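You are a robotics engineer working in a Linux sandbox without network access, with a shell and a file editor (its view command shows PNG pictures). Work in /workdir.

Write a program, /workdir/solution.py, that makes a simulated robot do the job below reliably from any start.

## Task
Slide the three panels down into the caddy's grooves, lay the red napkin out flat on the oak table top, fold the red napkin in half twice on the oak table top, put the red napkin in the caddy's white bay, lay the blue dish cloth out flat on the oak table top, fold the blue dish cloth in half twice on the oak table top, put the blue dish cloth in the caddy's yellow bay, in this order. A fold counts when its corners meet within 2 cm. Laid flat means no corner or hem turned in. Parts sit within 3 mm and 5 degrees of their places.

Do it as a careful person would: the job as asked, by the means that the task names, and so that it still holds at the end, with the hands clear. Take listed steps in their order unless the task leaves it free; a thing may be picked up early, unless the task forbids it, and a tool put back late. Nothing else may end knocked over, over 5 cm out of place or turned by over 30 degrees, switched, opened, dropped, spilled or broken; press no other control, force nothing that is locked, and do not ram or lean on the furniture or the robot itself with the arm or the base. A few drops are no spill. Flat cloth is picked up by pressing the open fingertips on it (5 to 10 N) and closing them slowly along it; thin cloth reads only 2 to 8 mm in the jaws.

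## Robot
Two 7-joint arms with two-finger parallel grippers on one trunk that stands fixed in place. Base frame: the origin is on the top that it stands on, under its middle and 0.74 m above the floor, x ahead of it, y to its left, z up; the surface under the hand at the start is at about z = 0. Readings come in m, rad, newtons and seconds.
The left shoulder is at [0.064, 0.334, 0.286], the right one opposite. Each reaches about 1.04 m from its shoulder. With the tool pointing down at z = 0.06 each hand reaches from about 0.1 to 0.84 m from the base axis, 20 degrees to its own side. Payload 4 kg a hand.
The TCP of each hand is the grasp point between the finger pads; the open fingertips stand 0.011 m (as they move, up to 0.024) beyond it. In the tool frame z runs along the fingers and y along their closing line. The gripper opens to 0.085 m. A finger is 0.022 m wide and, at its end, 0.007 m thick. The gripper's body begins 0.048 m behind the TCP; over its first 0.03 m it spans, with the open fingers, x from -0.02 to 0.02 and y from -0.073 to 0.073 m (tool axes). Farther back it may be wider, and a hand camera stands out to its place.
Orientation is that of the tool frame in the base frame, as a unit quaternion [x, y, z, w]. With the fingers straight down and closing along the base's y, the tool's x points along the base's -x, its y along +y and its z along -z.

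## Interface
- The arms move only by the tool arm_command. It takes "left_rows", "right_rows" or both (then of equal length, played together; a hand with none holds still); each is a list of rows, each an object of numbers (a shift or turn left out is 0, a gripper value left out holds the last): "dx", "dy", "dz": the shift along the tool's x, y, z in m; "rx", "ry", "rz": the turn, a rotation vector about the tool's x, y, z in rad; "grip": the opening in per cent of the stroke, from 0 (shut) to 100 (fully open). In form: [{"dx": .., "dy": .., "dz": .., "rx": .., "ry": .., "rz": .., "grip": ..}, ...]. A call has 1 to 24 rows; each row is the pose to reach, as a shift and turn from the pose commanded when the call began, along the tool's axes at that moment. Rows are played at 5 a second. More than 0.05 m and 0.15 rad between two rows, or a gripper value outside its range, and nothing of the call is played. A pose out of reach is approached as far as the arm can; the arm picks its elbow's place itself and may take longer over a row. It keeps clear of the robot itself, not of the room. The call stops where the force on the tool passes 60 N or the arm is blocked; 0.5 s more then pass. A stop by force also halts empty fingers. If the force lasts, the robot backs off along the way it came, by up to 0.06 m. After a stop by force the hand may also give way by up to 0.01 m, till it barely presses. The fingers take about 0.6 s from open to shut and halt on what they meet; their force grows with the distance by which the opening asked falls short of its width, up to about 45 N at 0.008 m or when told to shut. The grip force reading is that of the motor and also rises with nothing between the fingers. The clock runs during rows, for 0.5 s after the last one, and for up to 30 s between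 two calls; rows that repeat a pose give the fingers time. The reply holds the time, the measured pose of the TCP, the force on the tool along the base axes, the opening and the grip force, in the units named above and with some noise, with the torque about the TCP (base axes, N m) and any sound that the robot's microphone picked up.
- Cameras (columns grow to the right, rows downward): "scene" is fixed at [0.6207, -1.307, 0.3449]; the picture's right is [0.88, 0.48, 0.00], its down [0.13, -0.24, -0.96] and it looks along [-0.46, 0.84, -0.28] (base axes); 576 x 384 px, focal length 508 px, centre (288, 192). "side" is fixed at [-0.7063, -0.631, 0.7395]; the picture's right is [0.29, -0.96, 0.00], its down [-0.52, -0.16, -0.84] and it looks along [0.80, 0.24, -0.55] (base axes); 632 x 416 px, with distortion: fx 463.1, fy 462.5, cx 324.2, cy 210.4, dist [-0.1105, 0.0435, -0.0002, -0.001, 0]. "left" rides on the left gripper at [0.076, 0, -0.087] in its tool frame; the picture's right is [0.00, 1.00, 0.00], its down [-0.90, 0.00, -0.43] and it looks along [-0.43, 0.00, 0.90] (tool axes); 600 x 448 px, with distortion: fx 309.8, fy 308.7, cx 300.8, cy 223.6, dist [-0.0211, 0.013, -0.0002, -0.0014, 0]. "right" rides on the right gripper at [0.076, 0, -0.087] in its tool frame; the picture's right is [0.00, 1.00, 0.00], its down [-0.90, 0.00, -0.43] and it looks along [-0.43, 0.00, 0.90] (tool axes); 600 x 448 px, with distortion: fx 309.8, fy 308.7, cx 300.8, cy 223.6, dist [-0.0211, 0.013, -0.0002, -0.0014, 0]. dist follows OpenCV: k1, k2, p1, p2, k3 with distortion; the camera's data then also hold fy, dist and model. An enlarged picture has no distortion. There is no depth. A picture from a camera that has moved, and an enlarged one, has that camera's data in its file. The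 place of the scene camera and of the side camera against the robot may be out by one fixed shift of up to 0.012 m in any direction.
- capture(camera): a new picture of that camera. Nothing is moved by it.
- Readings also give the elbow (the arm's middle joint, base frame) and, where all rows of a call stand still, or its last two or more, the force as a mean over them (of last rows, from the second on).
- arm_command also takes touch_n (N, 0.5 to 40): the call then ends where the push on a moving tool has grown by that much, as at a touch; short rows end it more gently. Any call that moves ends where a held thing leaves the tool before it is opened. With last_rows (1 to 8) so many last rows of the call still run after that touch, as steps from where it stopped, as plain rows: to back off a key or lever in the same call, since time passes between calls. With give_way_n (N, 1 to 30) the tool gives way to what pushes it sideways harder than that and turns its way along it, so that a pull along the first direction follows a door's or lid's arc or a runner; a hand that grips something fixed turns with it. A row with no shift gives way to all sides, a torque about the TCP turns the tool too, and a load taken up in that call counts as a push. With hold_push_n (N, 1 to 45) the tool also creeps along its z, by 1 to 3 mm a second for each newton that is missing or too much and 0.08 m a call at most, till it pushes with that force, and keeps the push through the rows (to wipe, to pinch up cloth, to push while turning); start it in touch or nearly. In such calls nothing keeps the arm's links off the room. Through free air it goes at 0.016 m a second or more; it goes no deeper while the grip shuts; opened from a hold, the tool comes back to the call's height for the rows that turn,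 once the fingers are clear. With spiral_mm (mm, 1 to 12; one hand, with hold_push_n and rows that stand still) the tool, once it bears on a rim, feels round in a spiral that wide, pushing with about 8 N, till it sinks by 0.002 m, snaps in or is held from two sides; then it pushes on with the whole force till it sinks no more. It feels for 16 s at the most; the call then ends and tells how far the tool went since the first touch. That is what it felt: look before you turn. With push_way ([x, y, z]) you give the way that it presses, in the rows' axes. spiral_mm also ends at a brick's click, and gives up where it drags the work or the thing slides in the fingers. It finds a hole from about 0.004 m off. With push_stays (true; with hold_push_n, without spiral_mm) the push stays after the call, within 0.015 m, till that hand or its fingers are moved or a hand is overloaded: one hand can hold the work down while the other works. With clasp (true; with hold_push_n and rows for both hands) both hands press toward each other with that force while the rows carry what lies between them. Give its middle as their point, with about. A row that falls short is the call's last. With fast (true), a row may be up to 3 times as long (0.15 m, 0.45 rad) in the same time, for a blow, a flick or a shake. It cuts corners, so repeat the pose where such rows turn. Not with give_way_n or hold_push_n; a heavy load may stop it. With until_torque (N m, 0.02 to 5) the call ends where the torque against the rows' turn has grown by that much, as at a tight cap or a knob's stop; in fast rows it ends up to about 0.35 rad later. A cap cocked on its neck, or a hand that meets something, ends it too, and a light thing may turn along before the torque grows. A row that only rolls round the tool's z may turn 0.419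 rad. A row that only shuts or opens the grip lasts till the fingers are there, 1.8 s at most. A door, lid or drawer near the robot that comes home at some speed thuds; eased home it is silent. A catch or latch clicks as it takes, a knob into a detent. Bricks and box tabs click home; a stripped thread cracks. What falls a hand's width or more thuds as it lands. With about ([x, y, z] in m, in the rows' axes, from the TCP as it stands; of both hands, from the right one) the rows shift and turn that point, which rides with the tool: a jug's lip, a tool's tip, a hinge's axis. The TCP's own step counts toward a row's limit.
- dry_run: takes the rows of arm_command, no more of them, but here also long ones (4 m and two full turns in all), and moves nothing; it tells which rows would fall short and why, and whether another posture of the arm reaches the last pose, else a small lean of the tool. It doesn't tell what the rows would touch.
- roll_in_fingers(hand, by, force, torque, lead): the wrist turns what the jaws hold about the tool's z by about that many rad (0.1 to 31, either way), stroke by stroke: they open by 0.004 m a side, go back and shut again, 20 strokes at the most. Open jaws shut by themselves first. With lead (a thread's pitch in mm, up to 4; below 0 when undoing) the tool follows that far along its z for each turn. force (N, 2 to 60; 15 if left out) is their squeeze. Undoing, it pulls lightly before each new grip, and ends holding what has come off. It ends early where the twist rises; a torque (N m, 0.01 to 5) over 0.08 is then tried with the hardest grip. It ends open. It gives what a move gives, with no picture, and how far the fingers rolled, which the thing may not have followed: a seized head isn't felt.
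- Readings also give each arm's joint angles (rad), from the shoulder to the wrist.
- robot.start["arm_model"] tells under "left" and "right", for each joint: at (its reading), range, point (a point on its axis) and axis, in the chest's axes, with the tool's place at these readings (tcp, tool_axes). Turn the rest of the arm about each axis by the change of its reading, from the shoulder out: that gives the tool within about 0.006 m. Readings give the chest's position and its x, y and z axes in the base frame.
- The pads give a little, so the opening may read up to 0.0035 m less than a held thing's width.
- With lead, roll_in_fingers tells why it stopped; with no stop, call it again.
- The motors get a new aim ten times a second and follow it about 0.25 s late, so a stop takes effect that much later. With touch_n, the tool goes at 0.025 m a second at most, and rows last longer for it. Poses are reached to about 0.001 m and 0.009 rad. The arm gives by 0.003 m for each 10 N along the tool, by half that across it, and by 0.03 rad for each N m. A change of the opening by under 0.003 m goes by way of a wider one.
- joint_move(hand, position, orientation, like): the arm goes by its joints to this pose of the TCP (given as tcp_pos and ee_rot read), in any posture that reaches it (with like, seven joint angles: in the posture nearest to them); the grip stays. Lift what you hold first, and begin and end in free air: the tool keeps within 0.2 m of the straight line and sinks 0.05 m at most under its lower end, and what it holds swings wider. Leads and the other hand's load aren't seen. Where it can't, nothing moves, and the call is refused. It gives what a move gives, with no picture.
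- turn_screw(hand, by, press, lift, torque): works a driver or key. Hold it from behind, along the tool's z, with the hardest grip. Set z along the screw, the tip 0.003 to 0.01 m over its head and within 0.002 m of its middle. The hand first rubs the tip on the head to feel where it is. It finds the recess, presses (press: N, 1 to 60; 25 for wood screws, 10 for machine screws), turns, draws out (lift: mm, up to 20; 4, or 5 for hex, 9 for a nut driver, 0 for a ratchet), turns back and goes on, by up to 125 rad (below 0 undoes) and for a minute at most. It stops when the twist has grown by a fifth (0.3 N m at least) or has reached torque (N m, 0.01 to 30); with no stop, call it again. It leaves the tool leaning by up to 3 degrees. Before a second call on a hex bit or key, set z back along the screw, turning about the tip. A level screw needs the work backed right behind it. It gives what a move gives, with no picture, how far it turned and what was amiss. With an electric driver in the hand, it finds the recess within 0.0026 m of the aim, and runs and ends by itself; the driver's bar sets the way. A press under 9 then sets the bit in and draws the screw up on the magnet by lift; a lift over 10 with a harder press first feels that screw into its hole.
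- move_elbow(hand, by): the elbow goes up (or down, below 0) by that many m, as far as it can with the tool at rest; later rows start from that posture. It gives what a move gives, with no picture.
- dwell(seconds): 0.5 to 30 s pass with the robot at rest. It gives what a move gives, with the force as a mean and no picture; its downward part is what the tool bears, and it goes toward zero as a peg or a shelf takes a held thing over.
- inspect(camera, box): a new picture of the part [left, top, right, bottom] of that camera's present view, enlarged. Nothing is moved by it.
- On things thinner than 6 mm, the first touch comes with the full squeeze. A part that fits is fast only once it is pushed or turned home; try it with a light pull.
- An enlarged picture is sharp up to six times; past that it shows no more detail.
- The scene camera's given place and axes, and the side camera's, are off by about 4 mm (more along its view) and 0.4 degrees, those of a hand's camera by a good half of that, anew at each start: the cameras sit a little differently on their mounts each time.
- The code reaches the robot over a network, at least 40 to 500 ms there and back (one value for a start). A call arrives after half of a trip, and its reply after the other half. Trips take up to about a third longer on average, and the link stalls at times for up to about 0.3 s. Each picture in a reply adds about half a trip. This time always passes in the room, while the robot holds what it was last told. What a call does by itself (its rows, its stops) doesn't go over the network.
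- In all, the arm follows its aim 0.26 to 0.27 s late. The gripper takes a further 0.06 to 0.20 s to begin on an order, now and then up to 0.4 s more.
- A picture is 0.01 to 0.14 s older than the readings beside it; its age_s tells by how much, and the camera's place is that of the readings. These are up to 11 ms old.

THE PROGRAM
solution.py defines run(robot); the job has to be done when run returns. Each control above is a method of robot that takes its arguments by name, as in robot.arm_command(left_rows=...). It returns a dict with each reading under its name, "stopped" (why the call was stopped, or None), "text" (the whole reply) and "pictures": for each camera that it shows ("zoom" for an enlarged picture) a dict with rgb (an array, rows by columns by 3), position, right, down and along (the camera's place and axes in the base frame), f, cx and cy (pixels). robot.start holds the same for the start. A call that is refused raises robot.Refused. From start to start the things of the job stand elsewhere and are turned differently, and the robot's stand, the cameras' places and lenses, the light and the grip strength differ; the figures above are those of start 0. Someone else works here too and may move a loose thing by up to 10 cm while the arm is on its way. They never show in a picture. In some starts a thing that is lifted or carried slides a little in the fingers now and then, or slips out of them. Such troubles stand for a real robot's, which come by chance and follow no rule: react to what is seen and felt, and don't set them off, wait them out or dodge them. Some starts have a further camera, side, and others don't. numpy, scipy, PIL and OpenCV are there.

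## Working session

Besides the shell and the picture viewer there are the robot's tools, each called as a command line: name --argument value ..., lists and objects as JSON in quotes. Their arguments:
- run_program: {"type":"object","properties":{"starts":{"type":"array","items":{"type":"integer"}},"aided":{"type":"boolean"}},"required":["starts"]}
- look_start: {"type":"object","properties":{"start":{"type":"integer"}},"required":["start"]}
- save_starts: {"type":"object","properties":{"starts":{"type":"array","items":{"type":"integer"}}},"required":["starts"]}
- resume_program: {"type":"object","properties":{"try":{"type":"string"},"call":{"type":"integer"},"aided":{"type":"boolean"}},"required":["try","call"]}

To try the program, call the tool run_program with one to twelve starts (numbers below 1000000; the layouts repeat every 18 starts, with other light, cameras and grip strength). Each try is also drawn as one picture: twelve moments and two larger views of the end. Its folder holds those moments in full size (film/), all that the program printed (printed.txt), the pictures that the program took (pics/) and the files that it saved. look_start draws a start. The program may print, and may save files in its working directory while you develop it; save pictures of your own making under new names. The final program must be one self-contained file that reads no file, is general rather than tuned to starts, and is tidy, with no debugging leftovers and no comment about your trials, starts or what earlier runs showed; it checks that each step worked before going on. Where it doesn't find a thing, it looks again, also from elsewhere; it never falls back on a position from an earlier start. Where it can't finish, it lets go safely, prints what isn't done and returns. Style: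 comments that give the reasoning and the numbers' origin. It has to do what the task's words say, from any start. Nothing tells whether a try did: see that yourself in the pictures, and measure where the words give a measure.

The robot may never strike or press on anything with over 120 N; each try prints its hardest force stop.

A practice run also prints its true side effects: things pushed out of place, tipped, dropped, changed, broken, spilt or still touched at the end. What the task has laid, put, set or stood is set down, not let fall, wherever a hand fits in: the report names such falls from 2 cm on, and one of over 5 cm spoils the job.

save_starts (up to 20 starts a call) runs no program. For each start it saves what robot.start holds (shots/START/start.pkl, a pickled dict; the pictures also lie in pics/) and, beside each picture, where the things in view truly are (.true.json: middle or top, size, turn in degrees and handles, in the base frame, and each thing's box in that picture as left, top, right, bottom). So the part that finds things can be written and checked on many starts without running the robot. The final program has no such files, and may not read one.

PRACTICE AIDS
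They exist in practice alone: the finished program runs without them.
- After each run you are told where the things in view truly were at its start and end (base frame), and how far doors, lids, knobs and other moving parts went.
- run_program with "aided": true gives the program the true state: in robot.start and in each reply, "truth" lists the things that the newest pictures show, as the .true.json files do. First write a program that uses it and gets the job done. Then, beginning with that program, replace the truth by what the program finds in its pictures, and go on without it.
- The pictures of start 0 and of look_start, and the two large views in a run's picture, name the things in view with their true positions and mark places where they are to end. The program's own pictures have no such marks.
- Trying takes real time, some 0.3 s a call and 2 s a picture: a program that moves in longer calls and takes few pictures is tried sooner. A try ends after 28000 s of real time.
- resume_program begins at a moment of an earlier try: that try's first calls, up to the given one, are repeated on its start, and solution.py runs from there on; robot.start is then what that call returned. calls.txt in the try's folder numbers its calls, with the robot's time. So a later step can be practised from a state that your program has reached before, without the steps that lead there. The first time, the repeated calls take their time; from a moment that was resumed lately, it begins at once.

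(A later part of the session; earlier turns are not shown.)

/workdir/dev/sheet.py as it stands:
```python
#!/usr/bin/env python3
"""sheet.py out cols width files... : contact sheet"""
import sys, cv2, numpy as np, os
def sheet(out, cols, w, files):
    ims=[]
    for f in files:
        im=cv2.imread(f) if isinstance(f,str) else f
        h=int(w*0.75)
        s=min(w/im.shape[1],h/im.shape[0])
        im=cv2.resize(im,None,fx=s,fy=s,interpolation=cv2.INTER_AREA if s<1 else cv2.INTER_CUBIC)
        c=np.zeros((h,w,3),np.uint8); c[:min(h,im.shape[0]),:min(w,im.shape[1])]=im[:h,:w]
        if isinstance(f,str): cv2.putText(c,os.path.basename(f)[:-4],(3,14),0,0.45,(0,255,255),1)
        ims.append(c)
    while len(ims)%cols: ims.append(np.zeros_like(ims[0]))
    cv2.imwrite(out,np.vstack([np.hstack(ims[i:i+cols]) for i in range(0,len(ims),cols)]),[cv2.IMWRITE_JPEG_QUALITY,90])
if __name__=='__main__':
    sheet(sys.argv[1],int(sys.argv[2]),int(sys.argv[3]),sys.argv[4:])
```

```bash
cd /workdir; cat src/a_core.py
```

```text
import re
from itertools import combinations, product

import cv2
import numpy as np
from scipy.optimize import least_squares, minimize
from scipy.spatial.transform import Rotation

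# ---------------------------------------------------------------------------------------------
# Geometry. Metres, radians and newtons, in the base frame.
# ---------------------------------------------------------------------------------------------

HANDS = ('left', 'right')
OTHER = {'left': 'right', 'right': 'left'}
SIDE = {'left': 1, 'right': -1}
BASE = {'left': np.array([0.06, 0.33]), 'right': np.array([0.06, -0.33])}    # the arms' first axes
SHOULDER_Z, UPPER_ARM, FOREARM, HAND = 0.286, 0.42, 0.314, 0.31              # from the arm model
CAMERA = np.array([0.076, 0.0, -0.087])      # the hand camera in the tool frame
TIP = 0.025                                  # TCP height at which half-shut fingertips touch the table
STROKE = 0.085
EMPTY = 0.0005                               # shut jaws read up to 0.3 mm, one layer of cloth 0.7 mm
WALL_X = 0.70                                # a wall stands behind the table's far edge
CRUISE = 0.17                                # TCP height that clears everything on the table
UPRIGHT = np.zeros(2)
X, Y = np.array([1.0, 0.0]), np.array([0.0, 1.0])
WORK = np.array([0.41, 0.0])                 # the middle of the free oak that both hands reach


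class Trouble(Exception):
    """A move did not go as planned; the step that asked for it lets go and looks again."""


class GiveUp(Exception):
    """A step has used up its attempts."""


def unit(v):
    v = np.asarray(v, float)
    return v / (np.linalg.norm(v) + 1e-12)


def norm(v):
    return float(np.linalg.norm(v))


def perp(v):
    return np.array([-v[1], v[0]])


def heading(v):
    return float(np.arctan2(v[1], v[0]))


def direction(angle):
    return np.array([np.cos(angle), np.sin(angle)])


def wrap(angle, period=2 * np.pi):
    return (angle + period / 2) % period - period / 2


def turned(v, angle):
    return np.cos(angle) * np.asarray(v) + np.sin(angle) * perp(v)


def at(xy, z):
    return np.array([xy[0], xy[1], z], float)


class Pose:
    """A hand's pose: TCP, yaw, lean and jaw opening (None holds the last one).

    At yaw 0 the jaws close along y and the camera is on the -x side. The lean is a level vector
    that points the way the wrist is tipped; its length is the angle from the vertical."""

    def __init__(self, p, yaw, lean=UPRIGHT, gap=None):
        self.p, self.yaw, self.lean, self.gap = np.array(p, float), yaw, np.array(lean, float), gap

    @property
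    def R(self):
        tip = Rotation.from_rotvec(at(perp(self.lean), 0)) * Rotation.from_rotvec([0, 0, self.yaw])
        return tip.as_matrix() @ np.diag([-1.0, 1.0, -1.0])

    @classmethod
    def from_axes(cls, p, R, gap=None):
        pose = cls(p, 0.0, unit(-R[:2, 2]) * np.arccos(np.clip(-R[2, 2], -1, 1)), gap)
        return pose.but(yaw=-Rotation.from_matrix(pose.R.T @ R).as_rotvec()[2])

    def but(self, xy=None, z=None, shift=(0, 0), rise=0.0, **changes):
        p = at(self.p if xy is None else xy, self.p[2] if z is None else z) + at(shift, rise)
        return Pose(**{'p': p, 'yaw': self.yaw, 'lean': self.lean, 'gap': self.gap, **changes})

    def toward(self, other, f):
        return Pose(self.p + f * (other.p - self.p), self.yaw + f * (other.yaw - self.yaw),
                    self.lean + f * (other.lean - self.lean), other.gap)


def finger_length(gap):
    """How far the fingertips stand beyond the TCP: they swing on 57 mm links, back by 13 mm when open."""
    return 0.0245 - 0.057 * (1 - np.sqrt(1 - (gap / 0.114 - 0.09) ** 2))


def fingertips(xy, height, yaw, lean=UPRIGHT, gap=None):
    """The pose that puts the fingertips over xy, that high above the table."""
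    pose = Pose(at(xy, height), yaw, lean, gap)
    return pose.but(p=pose.p - finger_length(gap or 0.0) * pose.R[:, 2])


def wrist(pose):
    return pose.p - HAND * pose.R[:, 2]


def elbow(hand, pose):
    """The arm carries its elbow up."""
    shoulder = at(BASE[hand], SHOULDER_Z)
    span, u = norm(wrist(pose) - shoulder), unit(wrist(pose) - shoulder)
    along = np.clip((UPPER_ARM ** 2 - FOREARM ** 2 + span ** 2) / (2 * span), -UPPER_ARM, UPPER_ARM)
    return shoulder + along * u + np.sqrt(UPPER_ARM ** 2 - along ** 2) * unit([0, 0, 1] - u[2] * u)


def bearing(hand, pose):
    return heading(wrist(pose)[:2] - BASE[hand])


def yaw_range(hand, pose):
    """The last joint has one turn of travel, which ends where the camera faces the arm's base."""
    return bearing(hand, pose) + 0.17, bearing(hand, pose) + 2 * np.pi - 0.17


def joint_angles(hand, pose):
    """The posture with the elbow up, exact for a hand that leans in the arm's plane."""
    upper, fore = elbow(hand, pose) - at(BASE[hand], SHOULDER_Z), wrist(pose) - elbow(hand, pose)
    turn = bearing(hand, pose)
    bends = [np.arccos(np.clip(unit(a) @ unit(b), -1, 1)) for a, b in ((upper, fore), (fore, pose.R[:, 2]))]
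    return [-SIDE[hand] * turn, np.arctan2(upper[:2] @ direction(turn), upper[2]), 0.0, bends[0], 0.0, bends[1],
            SIDE[hand] * (turn + np.pi - pose.yaw)]


def reachable(hand, pose, slack=0.0):
    """The elbow's range keeps the wrist 0.25 to 0.72 m from the shoulder, and the wrist bends by 2.04 rad at most."""
    low, high = yaw_range(hand, pose)
    far = max(wrist(pose)[0] + 0.06, (pose.p + pose.R @ CAMERA)[0] + 0.04)
    near = min(norm(p[:2] - BASE[hand]) for p in (pose.p, wrist(pose)))
    span = norm(wrist(pose) - at(BASE[hand], SHOULDER_Z))
    return (0.26 < span < 0.71 and near > 0.13 and far < WALL_X and low - slack <= pose.yaw <= high + slack
            and joint_angles(hand, pose)[5] < 2.02)


def ease(hand, pose):
    """How far the wrist is from the end of its reach, and from where the arm starts to twist."""
    return min(0.71 - norm(wrist(pose) - at(BASE[hand], SHOULDER_Z)), norm(wrist(pose)[:2] - BASE[hand]) - 0.25)


def round_base(hand, a, b):
    """Waypoints from a to b. A wide swing keeps 0.4 m from the arm's base: nearer in, the arm twists its elbow aside."""
    turn = bearing(hand, b) - bearing(hand, a)
    way = []
    for f in (0.1, 0.3, 0.5, 0.7, 0.9):
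        pose = a.toward(b, f)
        offset, least = wrist(pose)[:2] - BASE[hand], min(0.4, 0.45 * abs(turn)) * (1.0 if 0.2 < f < 0.8 else 0.85)
        way.append(pose if norm(offset) > least else pose.but(shift=least * direction(bearing(hand, a) + f * turn) - offset))
    return way + [b]


def yaws_for(hand, xy, closing, lean=UPRIGHT, z=TIP):
    """The yaws at which the hand can stand at xy with its jaws closing along the given line."""
    yaws = heading(closing) + np.pi / 2 + np.pi * np.arange(-3, 4)
    return [yaw for yaw in yaws if reachable(hand, Pose(at(xy, z), yaw, lean))]


# Spheres (x, y, z, radius; tool frame) round fingers, knuckles, wrist and camera housing.
HAND_BALLS = np.array([
    [0, 0.03, -0.005, 0.02], [0, -0.03, -0.005, 0.02], [0, 0.047, -0.06, 0.027], [0, -0.047, -0.06, 0.027],
    [0, 0, -0.1, 0.045], [0, 0, -0.15, 0.047], [0, 0, -0.2, 0.047], [0, 0, -0.25, 0.047], [0, 0, -0.31, 0.06],
    [0.078, 0, -0.095, 0.04], [0.055, 0.028, -0.165, 0.027], [0.055, -0.028, -0.165, 0.027]])


def arm_balls(hand, pose):
    """Spheres along a whole arm."""
    w, e, shoulder = wrist(pose), elbow(hand, pose), at(BASE[hand], SHOULDER_Z)
    t = np.linspace(0, 1, 7)[1:, None]
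    centres = np.vstack([pose.p + HAND_BALLS[:, :3] @ pose.R.T, w + (e - w) * t, e + (shoulder - e) * t])
    return centres, np.r_[HAND_BALLS[:, 3], [0.048] * 12]


def clearance(poses):
    """The least distance between the two arms. The robot's own guard leaves out the hand cameras."""
    (a, ra), (b, rb) = (arm_balls(hand, poses[hand]) for hand in HANDS)
    return (np.linalg.norm(a[:, None] - b[None], axis=2) - ra[:, None] - rb[None]).min()


# ---------------------------------------------------------------------------------------------
# Moving the arms
# ---------------------------------------------------------------------------------------------

# Well inside the table's edges, so that whatever still hangs from a finger would land on the table.
PARKED = {'left': Pose([0.40, 0.24, 0.3], 1.25 * np.pi, gap=STROKE),
          'right': Pose([0.42, -0.3, 0.3], 0.75 * np.pi, gap=STROKE)}
ASIDE = {'left': PARKED['left'].but(xy=(0.38, 0.46)), 'right': PARKED['right'].but(xy=(0.42, -0.46))}      # out of the other arm's way


def stand_aside(hand, yaw):
    return ASIDE[hand].but(yaw=np.clip(yaw, *yaw_range(hand, ASIDE[hand])), gap=None)


def drawing_apart(poses):
    """Stages that take the hands from each other and toward their own sides, each the best of a few short steps."""
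    def merit(stage):
        return min(clearance(stage), 0.08) + 0.25 * (stage['left'].p - stage['right'].p)[1]

    stages = [poses]
    while merit(stages[-1]) < 0.16 and len(stages) < 16:      # reached with 0.08 m of room and 0.32 m between the hands
        steps = [(hand, stages[-1][hand].but(shift=0.035 * direction(k * np.pi / 4))) for hand in HANDS for k in range(8)]
        stages.append(max(({**stages[-1], hand: pose} for hand, pose in steps if reachable(hand, pose, np.pi)), key=merit, default=poses))
    return stages


def crossings(start, end):
    """Orders in which two hands can get from start to end: at once, in turn, or with one or both stepping aside."""
    aside, swung = ({h: stand_aside(h, poses[h].yaw) for h in HANDS} for poses in (start, end))
    yield [end]
    for first, second in OTHER.items():
        yield [{first: end[first], second: start[second]}, end]
        yield [{first: start[first], second: aside[second]}, {first: end[first], second: swung[second]}, end]
        yield [aside, swung, {first: end[first], second: swung[second]}, end]


class Arms:
    """Turns waypoints in the base frame into arm_command rows and keeps the latest readings."""

    def __init__(self, robot):
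        self.robot, self.reading = robot, robot.start
        self.camera_error, self.oak = {}, {}

    def call(self, control, **arguments):
        try:
            reply = getattr(self.robot, control)(**arguments)
        except self.robot.Refused as refusal:
            raise Trouble('%s refused: %s' % (control, refusal))
        if 'left_tcp_pos' in reply:
            self.reading = reply
        dev_call(self, control, reply)  #DEV
        return reply

    def width(self, hand):
        return self.reading[hand + '_gripper_width']

    def holding(self):
        return [hand for hand in HANDS if self.width(hand) > EMPTY and self.reading[hand + '_grip_force'] > 5]

    def force(self, hand):
        return np.array(self.reading.get(hand + '_mean force', self.reading[hand + '_ft_force']), float)

    def frame(self, hand):
        return np.array(self.reading[hand + '_tcp_pos'], float), Rotation.from_quat(self.reading[hand + '_ee_rot']).as_matrix()

    def pose(self, hand):
        pose = Pose.from_axes(*self.frame(hand))
        # The last joint's reading tells which of the yaws a full turn apart this one is.
        rough = bearing(hand, pose) + np.pi - SIDE[hand] * self.reading[hand + '_joint angles'][6]
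        return pose.but(yaw=rough + wrap(pose.yaw - rough))

    def tips(self, hand):
        p, R = self.frame(hand)
        return p + finger_length(self.width(hand)) * R[:, 2]

    def poses(self):
        return {hand: self.pose(hand) for hand in HANDS}

    @staticmethod
    def rows_between(start, ways, step):
        """Cuts waypoints (a pose or a list for each hand) into rows within the 0.05 m, 0.15 rad limit."""
        ways = {hand: way if isinstance(way, list) else [way] for hand, way in ways.items()}
        rows, now = [], start
        for k in range(max(map(len, ways.values()))):
            goal = {hand: way[min(k, len(way) - 1)] for hand, way in ways.items()}
            count = max(max(norm(g.p - now[h].p) / step, np.hypot(g.yaw - now[h].yaw, norm(g.lean - now[h].lean)) / 0.13)
                        for h, g in goal.items())
            count = max(1, int(np.ceil(count)))
            rows += [{h: now[h].toward(g, i / count) for h, g in goal.items()} for i in range(1, count + 1)]
            now = goal
        return rows

    def move(self, ways, step=0.04, **options):
        """Plays the waypoints at `step` metres a row (5 rows a second). Returns True if a touch ended it."""
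        rows = self.rows_between(self.poses(), ways, step)
        if min(clearance({**self.poses(), **row}) for row in rows) < min(0.005, clearance(self.poses()) - 0.003):
            raise Trouble('the arms would meet')
        while rows:
            part = rows[:int(np.ceil(len(rows) / np.ceil(len(rows) / 24)))]
            holding = self.holding()
            commands = {hand + '_rows': [self.row(hand, row[hand]) for row in part] for hand in ways}
            stopped = self.call('arm_command', **commands, **options)['stopped']
            off = max(norm(self.pose(hand).p - part[-1][hand].p) for hand in ways)
            if stopped and 'as much as was asked' in stopped:
                return True
            if stopped and 'left the tool' in stopped and set(holding) <= set(self.holding()):
                # A loop of cloth has only given way to fewer layers: go on from that row.
                rows = rows[int(re.search(r'\d+', stopped)[0]) - 1:]
                rows = self.rows_between(self.poses(), rows[0], step) + rows[1:]
            elif stopped or (off > (0.015 if len(part) == len(rows) else 0.05) and 'hold_push_n' not in options):
                raise Trouble(stopped or 'a hand fell short')
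            else:
                rows = rows[len(part):]
        return False

    def row(self, hand, pose):
        p, R = self.frame(hand)
        values = np.r_[R.T @ (pose.p - p), Rotation.from_matrix(R.T @ pose.R).as_rotvec()]
        row = dict(zip(('dx', 'dy', 'dz', 'rx', 'ry', 'rz'), map(float, values)))
        if pose.gap is not None:
            row['grip'] = float(np.clip(100 * pose.gap / STROKE, 0, 100))
        return row

    def travel(self, goals):
        """Takes the hands up, across and to their goals, in the shortest of the orders that keep the arms apart."""
        now = self.poses()
        up = {h: now[h].but(z=max(now[h].p[2], CRUISE)) for h in HANDS}
        over = {**up, **{h: g.but(z=max(g.p[2], CRUISE)) for h, g in goals.items()}}
        lift = [up] * any(now[h].p[2] < CRUISE - 0.005 for h in HANDS)
        sink = [{**over, **goals}] * any(g.p[2] < CRUISE for g in goals.values())
        room, options = min(0.03, min(map(clearance, [up, over] + sink)) - 0.003), []
        for parting in (lambda poses: [poses], drawing_apart):      # hands side by side part first, and come together last
            (*leaving, start), (*arriving, end) = parting(up), parting(over)
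            for plan in crossings(start, end):
                stages = lift + (leaving + [start])[1:]
                for a, b in zip([start] + plan, plan):
                    swings = any(abs(bearing(h, b[h]) - bearing(h, a[h])) > 0.5 for h in HANDS)
                    stages += [dict(zip(HANDS, pair)) for pair in zip(*(round_base(h, a[h], b[h]) for h in HANDS))] if swings else [b]
                ways = {h: [stage[h] for stage in stages + arriving[::-1] + sink] for h in HANDS}
                rows = self.rows_between(now, ways, 0.045)
                options.append((max(0.0, room - min(map(clearance, rows))), len(rows), ways))
                if len(plan) == 1 and not options[-1][0]:
                    break
            shortfall, _, ways = min(options, key=lambda option: option[:2])
            if not shortfall:
                break
        self.move(ways, step=0.045)

    def untwist(self, hand, pose):
        """The arm picks its elbow's place itself. If that has wandered aside, goes to the pose with the elbow up."""
        angles = self.reading[hand + '_joint angles']
        if abs(angles[2]) > 1.5 or norm(self.reading[hand + '_elbow'] - elbow(hand, self.pose(hand))) > 0.12:
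            say('UNTWIST', hand, angles)  #DEV
            self.call('joint_move', hand=hand, position=pose.p.tolist(), orientation=Rotation.from_matrix(pose.R).as_quat().tolist(),
                      like=[float(angle) for angle in joint_angles(hand, pose)])
            say('UNTWISTED', self.reading[hand + '_joint angles'])  #DEV

    def park(self):
        """Takes the empty hands up and aside, also from a posture in which plain rows fall short."""
        try:
            self.travel({hand: PARKED[hand].but(gap=None) for hand in HANDS})
        except Trouble as trouble:
            say('PARK', trouble)  #DEV
        for hand in HANDS:
            self.untwist(hand, PARKED[hand])

    def picture(self, camera, box=None):
        if box is None:
            picture = self.call('capture', camera=camera)['pictures'][camera]
        else:
            picture = self.call('inspect', camera=camera, box=[int(v) for v in box])['pictures']['zoom']
        # A camera's first picture is a wide one; a later close-up may show too little oak to go by.
        own = oak_tints(picture['rgb'])
        first = self.oak.setdefault(camera, own)
        oak = (first[0], first[1], max(first[2], own[2]))      # the exposure adapts from picture to picture
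        return corrected({**picture, 'oak': oak}, self.camera_error.get(camera, np.zeros(6)))

    def look_down(self, hand, xy, height, yaw):
        """A picture from above xy, or as near to there as the arm gets. The frame's upper part is clear of the fingers."""
        gap = None if hand in self.holding() else STROKE
        views = (Pose(at(xy + pull * unit(PARKED[hand].p[:2] - xy), height), yaw + turn, 0.2 * direction(yaw + turn), gap)
                 for pull in np.arange(0, 0.6, 0.02) for turn in np.pi * np.array([0, 1, -1, 0.5, -0.5]))
        pose = next(pose for pose in (view.but(p=view.p - view.R @ CAMERA) for view in views) if reachable(hand, pose))
        self.travel({hand: pose, OTHER[hand]: PARKED[OTHER[hand]]})
        self.untwist(hand, pose)
        self.untwist(OTHER[hand], PARKED[OTHER[hand]])
        self.move({hand: pose})      # one row at rest, so that picture and readings agree
        return self.picture(hand, [122, 0, 478, 266])

    def bear(self, hand, way, push, step=0.04):
        """Plays the waypoints while the tool keeps up that push straight down."""
        self.move({hand: way}, step, hold_push_n=push, push_way=(-self.frame(hand)[1][2]).tolist())
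```

```bash
cd /workdir; diff dev/e_cloth_023.py src/e_cloth.py | cut -c1-220 | sed -n '1,200p'
```

```text
6a7,8
> CORNER_PINCH, INSET = 0.045, 0.019     # that at a corner, and how far in from the tip; less slips, and more jams on a bunch
> DEEPER = 0.02                    # jaws that shut round a raised ridge hold 38 mm of it, a pinch 18 mm
14a17,30
> def rumpled(view, dye, outward):
>     """Whether a twice folded cloth is in disorder at its open corner, which points `outward`.
> 
>     The outline shows only the layer that reaches farthest. One that stops short, curls up or is tucked
>     in casts a shadow inside it: there the light changes by over 3 % a millimetre, on smooth cloth by 1 to 2 %.
>     A corner that is 20 mm off lies at least 15 mm inside the outline."""
>     pixels = np.argwhere(dye)[:, ::-1].astype(np.int32)
>     corner = max(view.place(cv2.boxPoints(cv2.minAreaRect(pixels))), key=lambda p: p @ outward)
>     hull = cv2.fillConvexPoly(np.zeros_like(dye), cv2.convexHull(pixels), 1)
>     inside = (cv2.distanceTransform(hull, cv2.DIST_L2, 5) > 15) & (cv2.distanceTransform(dye, cv2.DIST_L2, 5) > 4)
>     shaded = view.place(np.argwhere(inside & (view.shading(1.0) > 0.03))[:, ::-1])
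>     return (np.linalg.norm(shaded - corner, axis=1) < 0.06).sum() > 25
> 
> 
25c41,44
<         return 1 if long.min() > CLOTH - 0.012 else 2 if long.max() < CLOTH / 2 + 0.018 else None
---
>         if long.min() > CLOTH - 0.012:
>             return 1
>         if long.max() < CLOTH / 2 + 0.013 and not rumpled(cloth.view, cloth.dye, -X - Y):
>             return 2
35a55
>         self.accepted = False        # whether it was seen to lie neatly in its bay
37c57,58
<         self.widest, self.stalls, self.lifts, self.was_wide = 0.0, 0, 0, False
---
>         self.widest, self.was_wide = 0.0, False
>         self.stalls, self.lifts, self.hooks = 0, 0, 0
54a76,77
>                     if self.hooks == 5:
>                         raise GiveUp('it stays caught on a finger')
66c89
<         """Whether the dye shows just beyond the shut fingers, against two parts of the table 0.45 m apart."""
---
>         """Whether the dye shows right at the fingertips, against two parts of the table."""
68,71c91,94
<             self.arms.travel({**PARKED, hand: PARKED[hand].but(z=0.36, yaw=yaw, gap=0.0)})
<             picture = self.arms.picture(hand, [220, 190, 380, 310])
<             show(picture, 'hook')  #DEV
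<             if dye_mask(picture['rgb'], picture['oak'], self.colour).mean() < 0.1:
---
>             self.arms.travel({**PARKED, hand: PARKED[hand].but(z=0.36, yaw=yaw, gap=0.025)})
>             picture = self.arms.picture(hand, [240, 232, 360, 312])
>             show(picture, 'hook'); say('hook share', hand, dye_mask(picture['rgb'], picture['oak'], self.colour).mean())  #DEV
>             if dye_mask(picture['rgb'], picture['oak'], self.colour).mean() < 0.03:
76,86c99,118
<         """Now and then the cloth stays caught on a fingertip. The other hand holds it down, and the finger backs out of it."""
<         arms, side = self.arms, SIDE[hand] * Y
<         pin, caught = fingertips(WORK, 0, np.pi, -0.3 * side, 0.0), fingertips(WORK + 0.1 * side, 0.03, np.pi, 0.6 * side, 0.0)
<         arms.travel({hand: Pose(at(WORK - 0.2 * side, 0.38), np.pi), OTHER[hand]: ASIDE[OTHER[hand]]})
<         arms.move({hand: caught})
<         arms.move({OTHER[hand]: [pin.but(shift=-0.1 * side, z=CRUISE), pin.but(rise=0.04)]})
<         self.touch_down({OTHER[hand]: pin})
<         arms.move({OTHER[hand]: [arms.pose(OTHER[hand])] * 5}, hold_push_n=30, push_stays=True)
<         arms.move({hand: caught.but(shift=0.14 * side, rise=0.22, gap=0.03)}, step=0.01, touch_n=35)
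<         state(arms, 'pulled')  #DEV
<         arms.move({hand: arms.pose(hand).toward(caught, 0.7).but(gap=None)})      # slack, so that nothing snaps back
---
>         """Now and then the cloth clings to a pad after the jaws have opened, too fast to be pulled off along the finger.
> 
>         The other hand takes hold of it and pulls across the pad, from each of four sides and ever harder."""
>         arms, other, side = self.arms, OTHER[hand], SIDE[hand] * Y
>         self.hooks += 1
>         caught = fingertips(WORK + 0.1 * side, 0.02, np.pi + SIDE[hand] * np.pi / 2, gap=0.03)
>         grip = fingertips(WORK, 0, np.pi - SIDE[hand] * np.pi / 2, -0.35 * side, PINCH)
>         arms.travel({hand: caught.but(shift=-0.28 * side, rise=0.28), other: ASIDE[other]})
>         arms.move({hand: caught}, step=0.03)
>         arms.move({other: [grip.but(shift=-0.1 * side, z=CRUISE), grip.but(rise=0.04)]})
>         self.pinch({other: grip})
>         slack = fingertips(WORK - 0.01 * side, 0.13, grip.yaw, -0.85 * side)      # a little above the clinging spot
>         for pull, quarters in zip(np.repeat((15, 25, 35), 4), (0, 1, 2, 3, 3, 2, 1, 0, 0, 1, 2, 3)):
>             arms.move({other: slack, hand: caught.but(rise=0.07, yaw=caught.yaw - SIDE[hand] * quarters * np.pi / 2)}, step=0.02)
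>             fast = arms.move({other: slack.but(shift=-0.1 * side)}, step=0.005, touch_n=float(pull))
>             state(arms, 'pulled %s %s' % (pull, fast)); peek(arms, at(WORK + 0.04 * side, 0.1), 0.15, 'zpull')  #DEV
>             if not fast:
>                 return self.trail(other)
>         arms.move({other: slack}, step=0.02)
>         self.let_go([other])
110c142,144
<         """Jaws that stay over 4 mm apart have jammed on a bunch, which would slip or lie down crumpled. They take it anew, higher up."""
---
>         """Jaws that stay over 4 mm apart have jammed on a bunch, which would slip or lie down crumpled. They take it anew, higher up.
> 
>         Under 1.3 mm they hold no loop, only an edge that would slip too."""
118,119c152,153
<             if any(arms.width(hand) < EMPTY for hand in poses):
<                 raise Trouble('a pinch missed')
---
>         if any(arms.width(hand) < 0.0013 for hand in poses):
>             raise Trouble('a pinch missed')
227c261
<                 xy = middle + (start - middle) * i / count + SIDE[hand] * 0.96 * turned(half, turn * done)
---
>                 xy = middle + (start - middle) * i / count + SIDE[hand] * 0.92 * turned(half, turn * done)      # with slack in the hem
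236,237c270,271
<             choices = [[fingertips(tip.p + self.inset * tip.inward, 0, yaw, gap=self.gap) for yaw in yaws_for(hand, tip.p + self.inset * tip.inward, tip.inward)]
<                        for hand, tip in zip(HANDS, (left, right))]
---
>             choices = [[fingertips(tip.p + INSET * tip.inward, 0, yaw, gap=CORNER_PINCH)
>                         for yaw in yaws_for(hand, tip.p + INSET * tip.inward, tip.inward)] for hand, tip in zip(HANDS, (left, right))]
250d283
<         self.gap, self.inset = ((0.05, 0.021), (0.04, 0.017))[DEV['rng'].integers(2)]; DEV['tag'] = DEV.get('tag', '') + 'AB'[self.gap < 0.045]  #DEV
261a295
>         state(arms, 'taut')  #DEV
351,353c385,395
<                 def hands(centre, z, turn=0.0, lean=UPRIGHT, gap=None):
<                     return {h: fingertips(centre + turned(arm[h], turn), z, yaw[h] + turn, splay * turned(out[h], turn) + lean, gap) for h in HANDS}
<                 grips, start = hands(quad.centre, 0, gap=PINCH), WORK - 0.13 * way
---
>                 def pose(h, centre, z, turn, lean):
>                     outward, reach, lean_out = turned(out[h], turn), norm(arm[h]), splay
>                     if splay and z and h == 'right':
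>                         # Its deeper grip must lie lower, or on the table farther back; else the fold line arches and the halves ripple.
>                         drop = np.clip(z - 0.019, 0, DEEPER * np.cos(lean))
>                         centre, z, reach, lean_out = centre - np.sqrt(DEEPER ** 2 - drop ** 2) * way, z - drop, reach - 0.005, 0.7 * splay
>                     return fingertips(centre + reach * outward, z, yaw[h] + turn, lean_out * outward + lean * way, None if z else PINCH)
> 
>                 def hands(centre, z, turn=0.0, lean=0.0):
>                     return {h: pose(h, centre, z, turn, lean) for h in HANDS}
>                 grips, start = hands(quad.centre, 0), WORK - 0.13 * way
356c398,399
<                 lays = [hands(start + x * way, z, turn, lean * way) for x, z, lean in ((0.01, top - 0.03, 0), (0.14, 0.019, 0.5), (0.17, 0.013, 0.5))]
---
>                 lays = [hands(start + x * way, z, turn, lean)
>                         for x, z, lean in ((0.01, top - 0.03, 0), (0.11, 0.045, 0.39), (0.14, 0.019, 0.5), (0.17, 0.013, 0.5))]
374a418,421
>         for _ in range(2):      # a loop of the top layer alone reads under 2.4 mm; the crease it leaves helps the next pinch
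>             if arms.width(first) < 0.0024:
>                 arms.move({first: [arms.pose(first).but(gap=0.02, rise=0.004), grips[first].but(rise=0.018)]}, step=0.01)
>                 self.pinch({first: grips[first]})
400a448
>         if self.folds and 'side' in arms.robot.start['pictures']: peek(arms, (arms.tips('left') + arms.tips('right')) / 2 - [0, 0, 0.05], 0.15, 'zside', 'side')  #DEV
428a477,483
>         for _ in range(2):      # four layers read 2.7 to 8 mm; jaws that stay farther apart have jammed on a buckle, which a higher tent draws out
>             if arms.width('right') > 0.0085:
>                 now = arms.poses()
>                 arms.move({'right': [fingertips(arms.tips('right'), arms.tips('right')[2], now['right'].yaw, now['right'].lean, gap)
>                                      for gap in (0.018, 0.028, 0.028, 0.028)],
>                            'left': [now['left'].but(rise=rise) for rise in (0, 0, 0.004, 0.008)]})
>                 self.shut({'right': grips['right'].but(gap=0.028)})
433a489,492
>         state(arms, 'taken')  #DEV
>         if not 0.0022 < arms.width('right') < 0.0085:
>             self.folds = -1
>             raise Trouble('the inner layers are not held')
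443,444c502,503
<             yaw = np.pi + wrap(self.panels.caddy.yaw, np.pi)
<             way, front = perp(direction(yaw)), -direction(yaw)
---
>             yaw = wrap(self.panels.caddy.yaw, np.pi)
>             way, front = -perp(direction(yaw)), -direction(yaw)
449,450c508,509
<         arms.travel({'right': bay_pose(-0.035, 0.2), 'left': PARKED['left']})
<         arms.move({'right': [bay_pose(-0.035, 0.2)] * 2})
---
>         arms.travel({'right': bay_pose(-0.08, 0.2), 'left': PARKED['left']})
>         arms.move({'right': [bay_pose(-0.08, 0.2)] * 2})
455c514
<             arms.travel({'right': bay_pose(-0.035, 0.2)})
---
>             arms.travel({'right': bay_pose(-0.08, 0.2)})
457,459c516,518
<         # The hem hangs 117 mm below the fingertips. It goes toward the wall only when it is below the rim,
<         # and lands there; the hand then comes down at 45 degrees.
<         path = ((-0.035, 0.136), (-0.068, 0.132), (-0.068, 0.12), (0.024, 0.025), (0.036, 0.014))
---
>         # The hem hangs 105 to 125 mm below the fingertips. It lands next to the wall with the hand
>         # already under way, so that no corner is tucked; the hand then comes down at 45 degrees.
>         path = ((-0.08, 0.14), (-0.07, 0.118), (0.026, 0.025), (0.04, 0.014))
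462c521
<         arms.move({'right': [bay_pose(*path[-1]).but(gap=gap) for gap in (0.015, 0.028, 0.028)] + [bay_pose(0.058, z) for z in (0.04, 0.15)]}, step=0.02)
---
>         arms.move({'right': [bay_pose(*path[-1]).but(gap=gap) for gap in (0.015, 0.028, 0.028)] + [bay_pose(0.06, z) for z in (0.04, 0.15)]}, step=0.02)
478c537,539
<         return extent < 0.103 and CLOTH / 2 - 0.018 < min(sides) and max(sides) < CLOTH / 2 + 0.02
---
>         stripes = 0.018 if self.colour == 'red' else 0.036      # white stripes may lie along one of its edges, or the dish cloth's along two
>         return (extent < 0.103 and CLOTH / 2 - stripes < min(sides) and max(sides) < CLOTH / 2 + 0.018
>                 and (self.accepted or not rumpled(view, dye, Y - X)))
482c543,544
<         if self.place is not WORK and self.is_put_away():
---
>         self.accepted = self.place is not WORK and self.is_put_away()
>         if self.accepted:
486c548
<         self.folds = folds if folds is not None and folds <= self.folds + 1 else -1
---
>         self.folds, spoilt = (folds, False) if folds is not None and folds <= self.folds + 1 else (-1, self.folds >= 0)
489c551,554
<         if self.folds < 0:
---
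>         if spoilt and cloth.area < 0.7 * CLOTH ** 2:      # lifted by two corners, it would stay folded
>             DEV['tag'] = 'drag'  #DEV
>             self.drag_out(cloth)
>         elif self.folds < 0:
502c567
```

```bash
cd /workdir; ls runs/020_start*/x*zraised.jpg | wc -l; python3 dev/sheet.py dev/v/a.jpg 4 480 $(ls runs/020_start*/x*zraised.jpg | head -12)
```

```text
8
```

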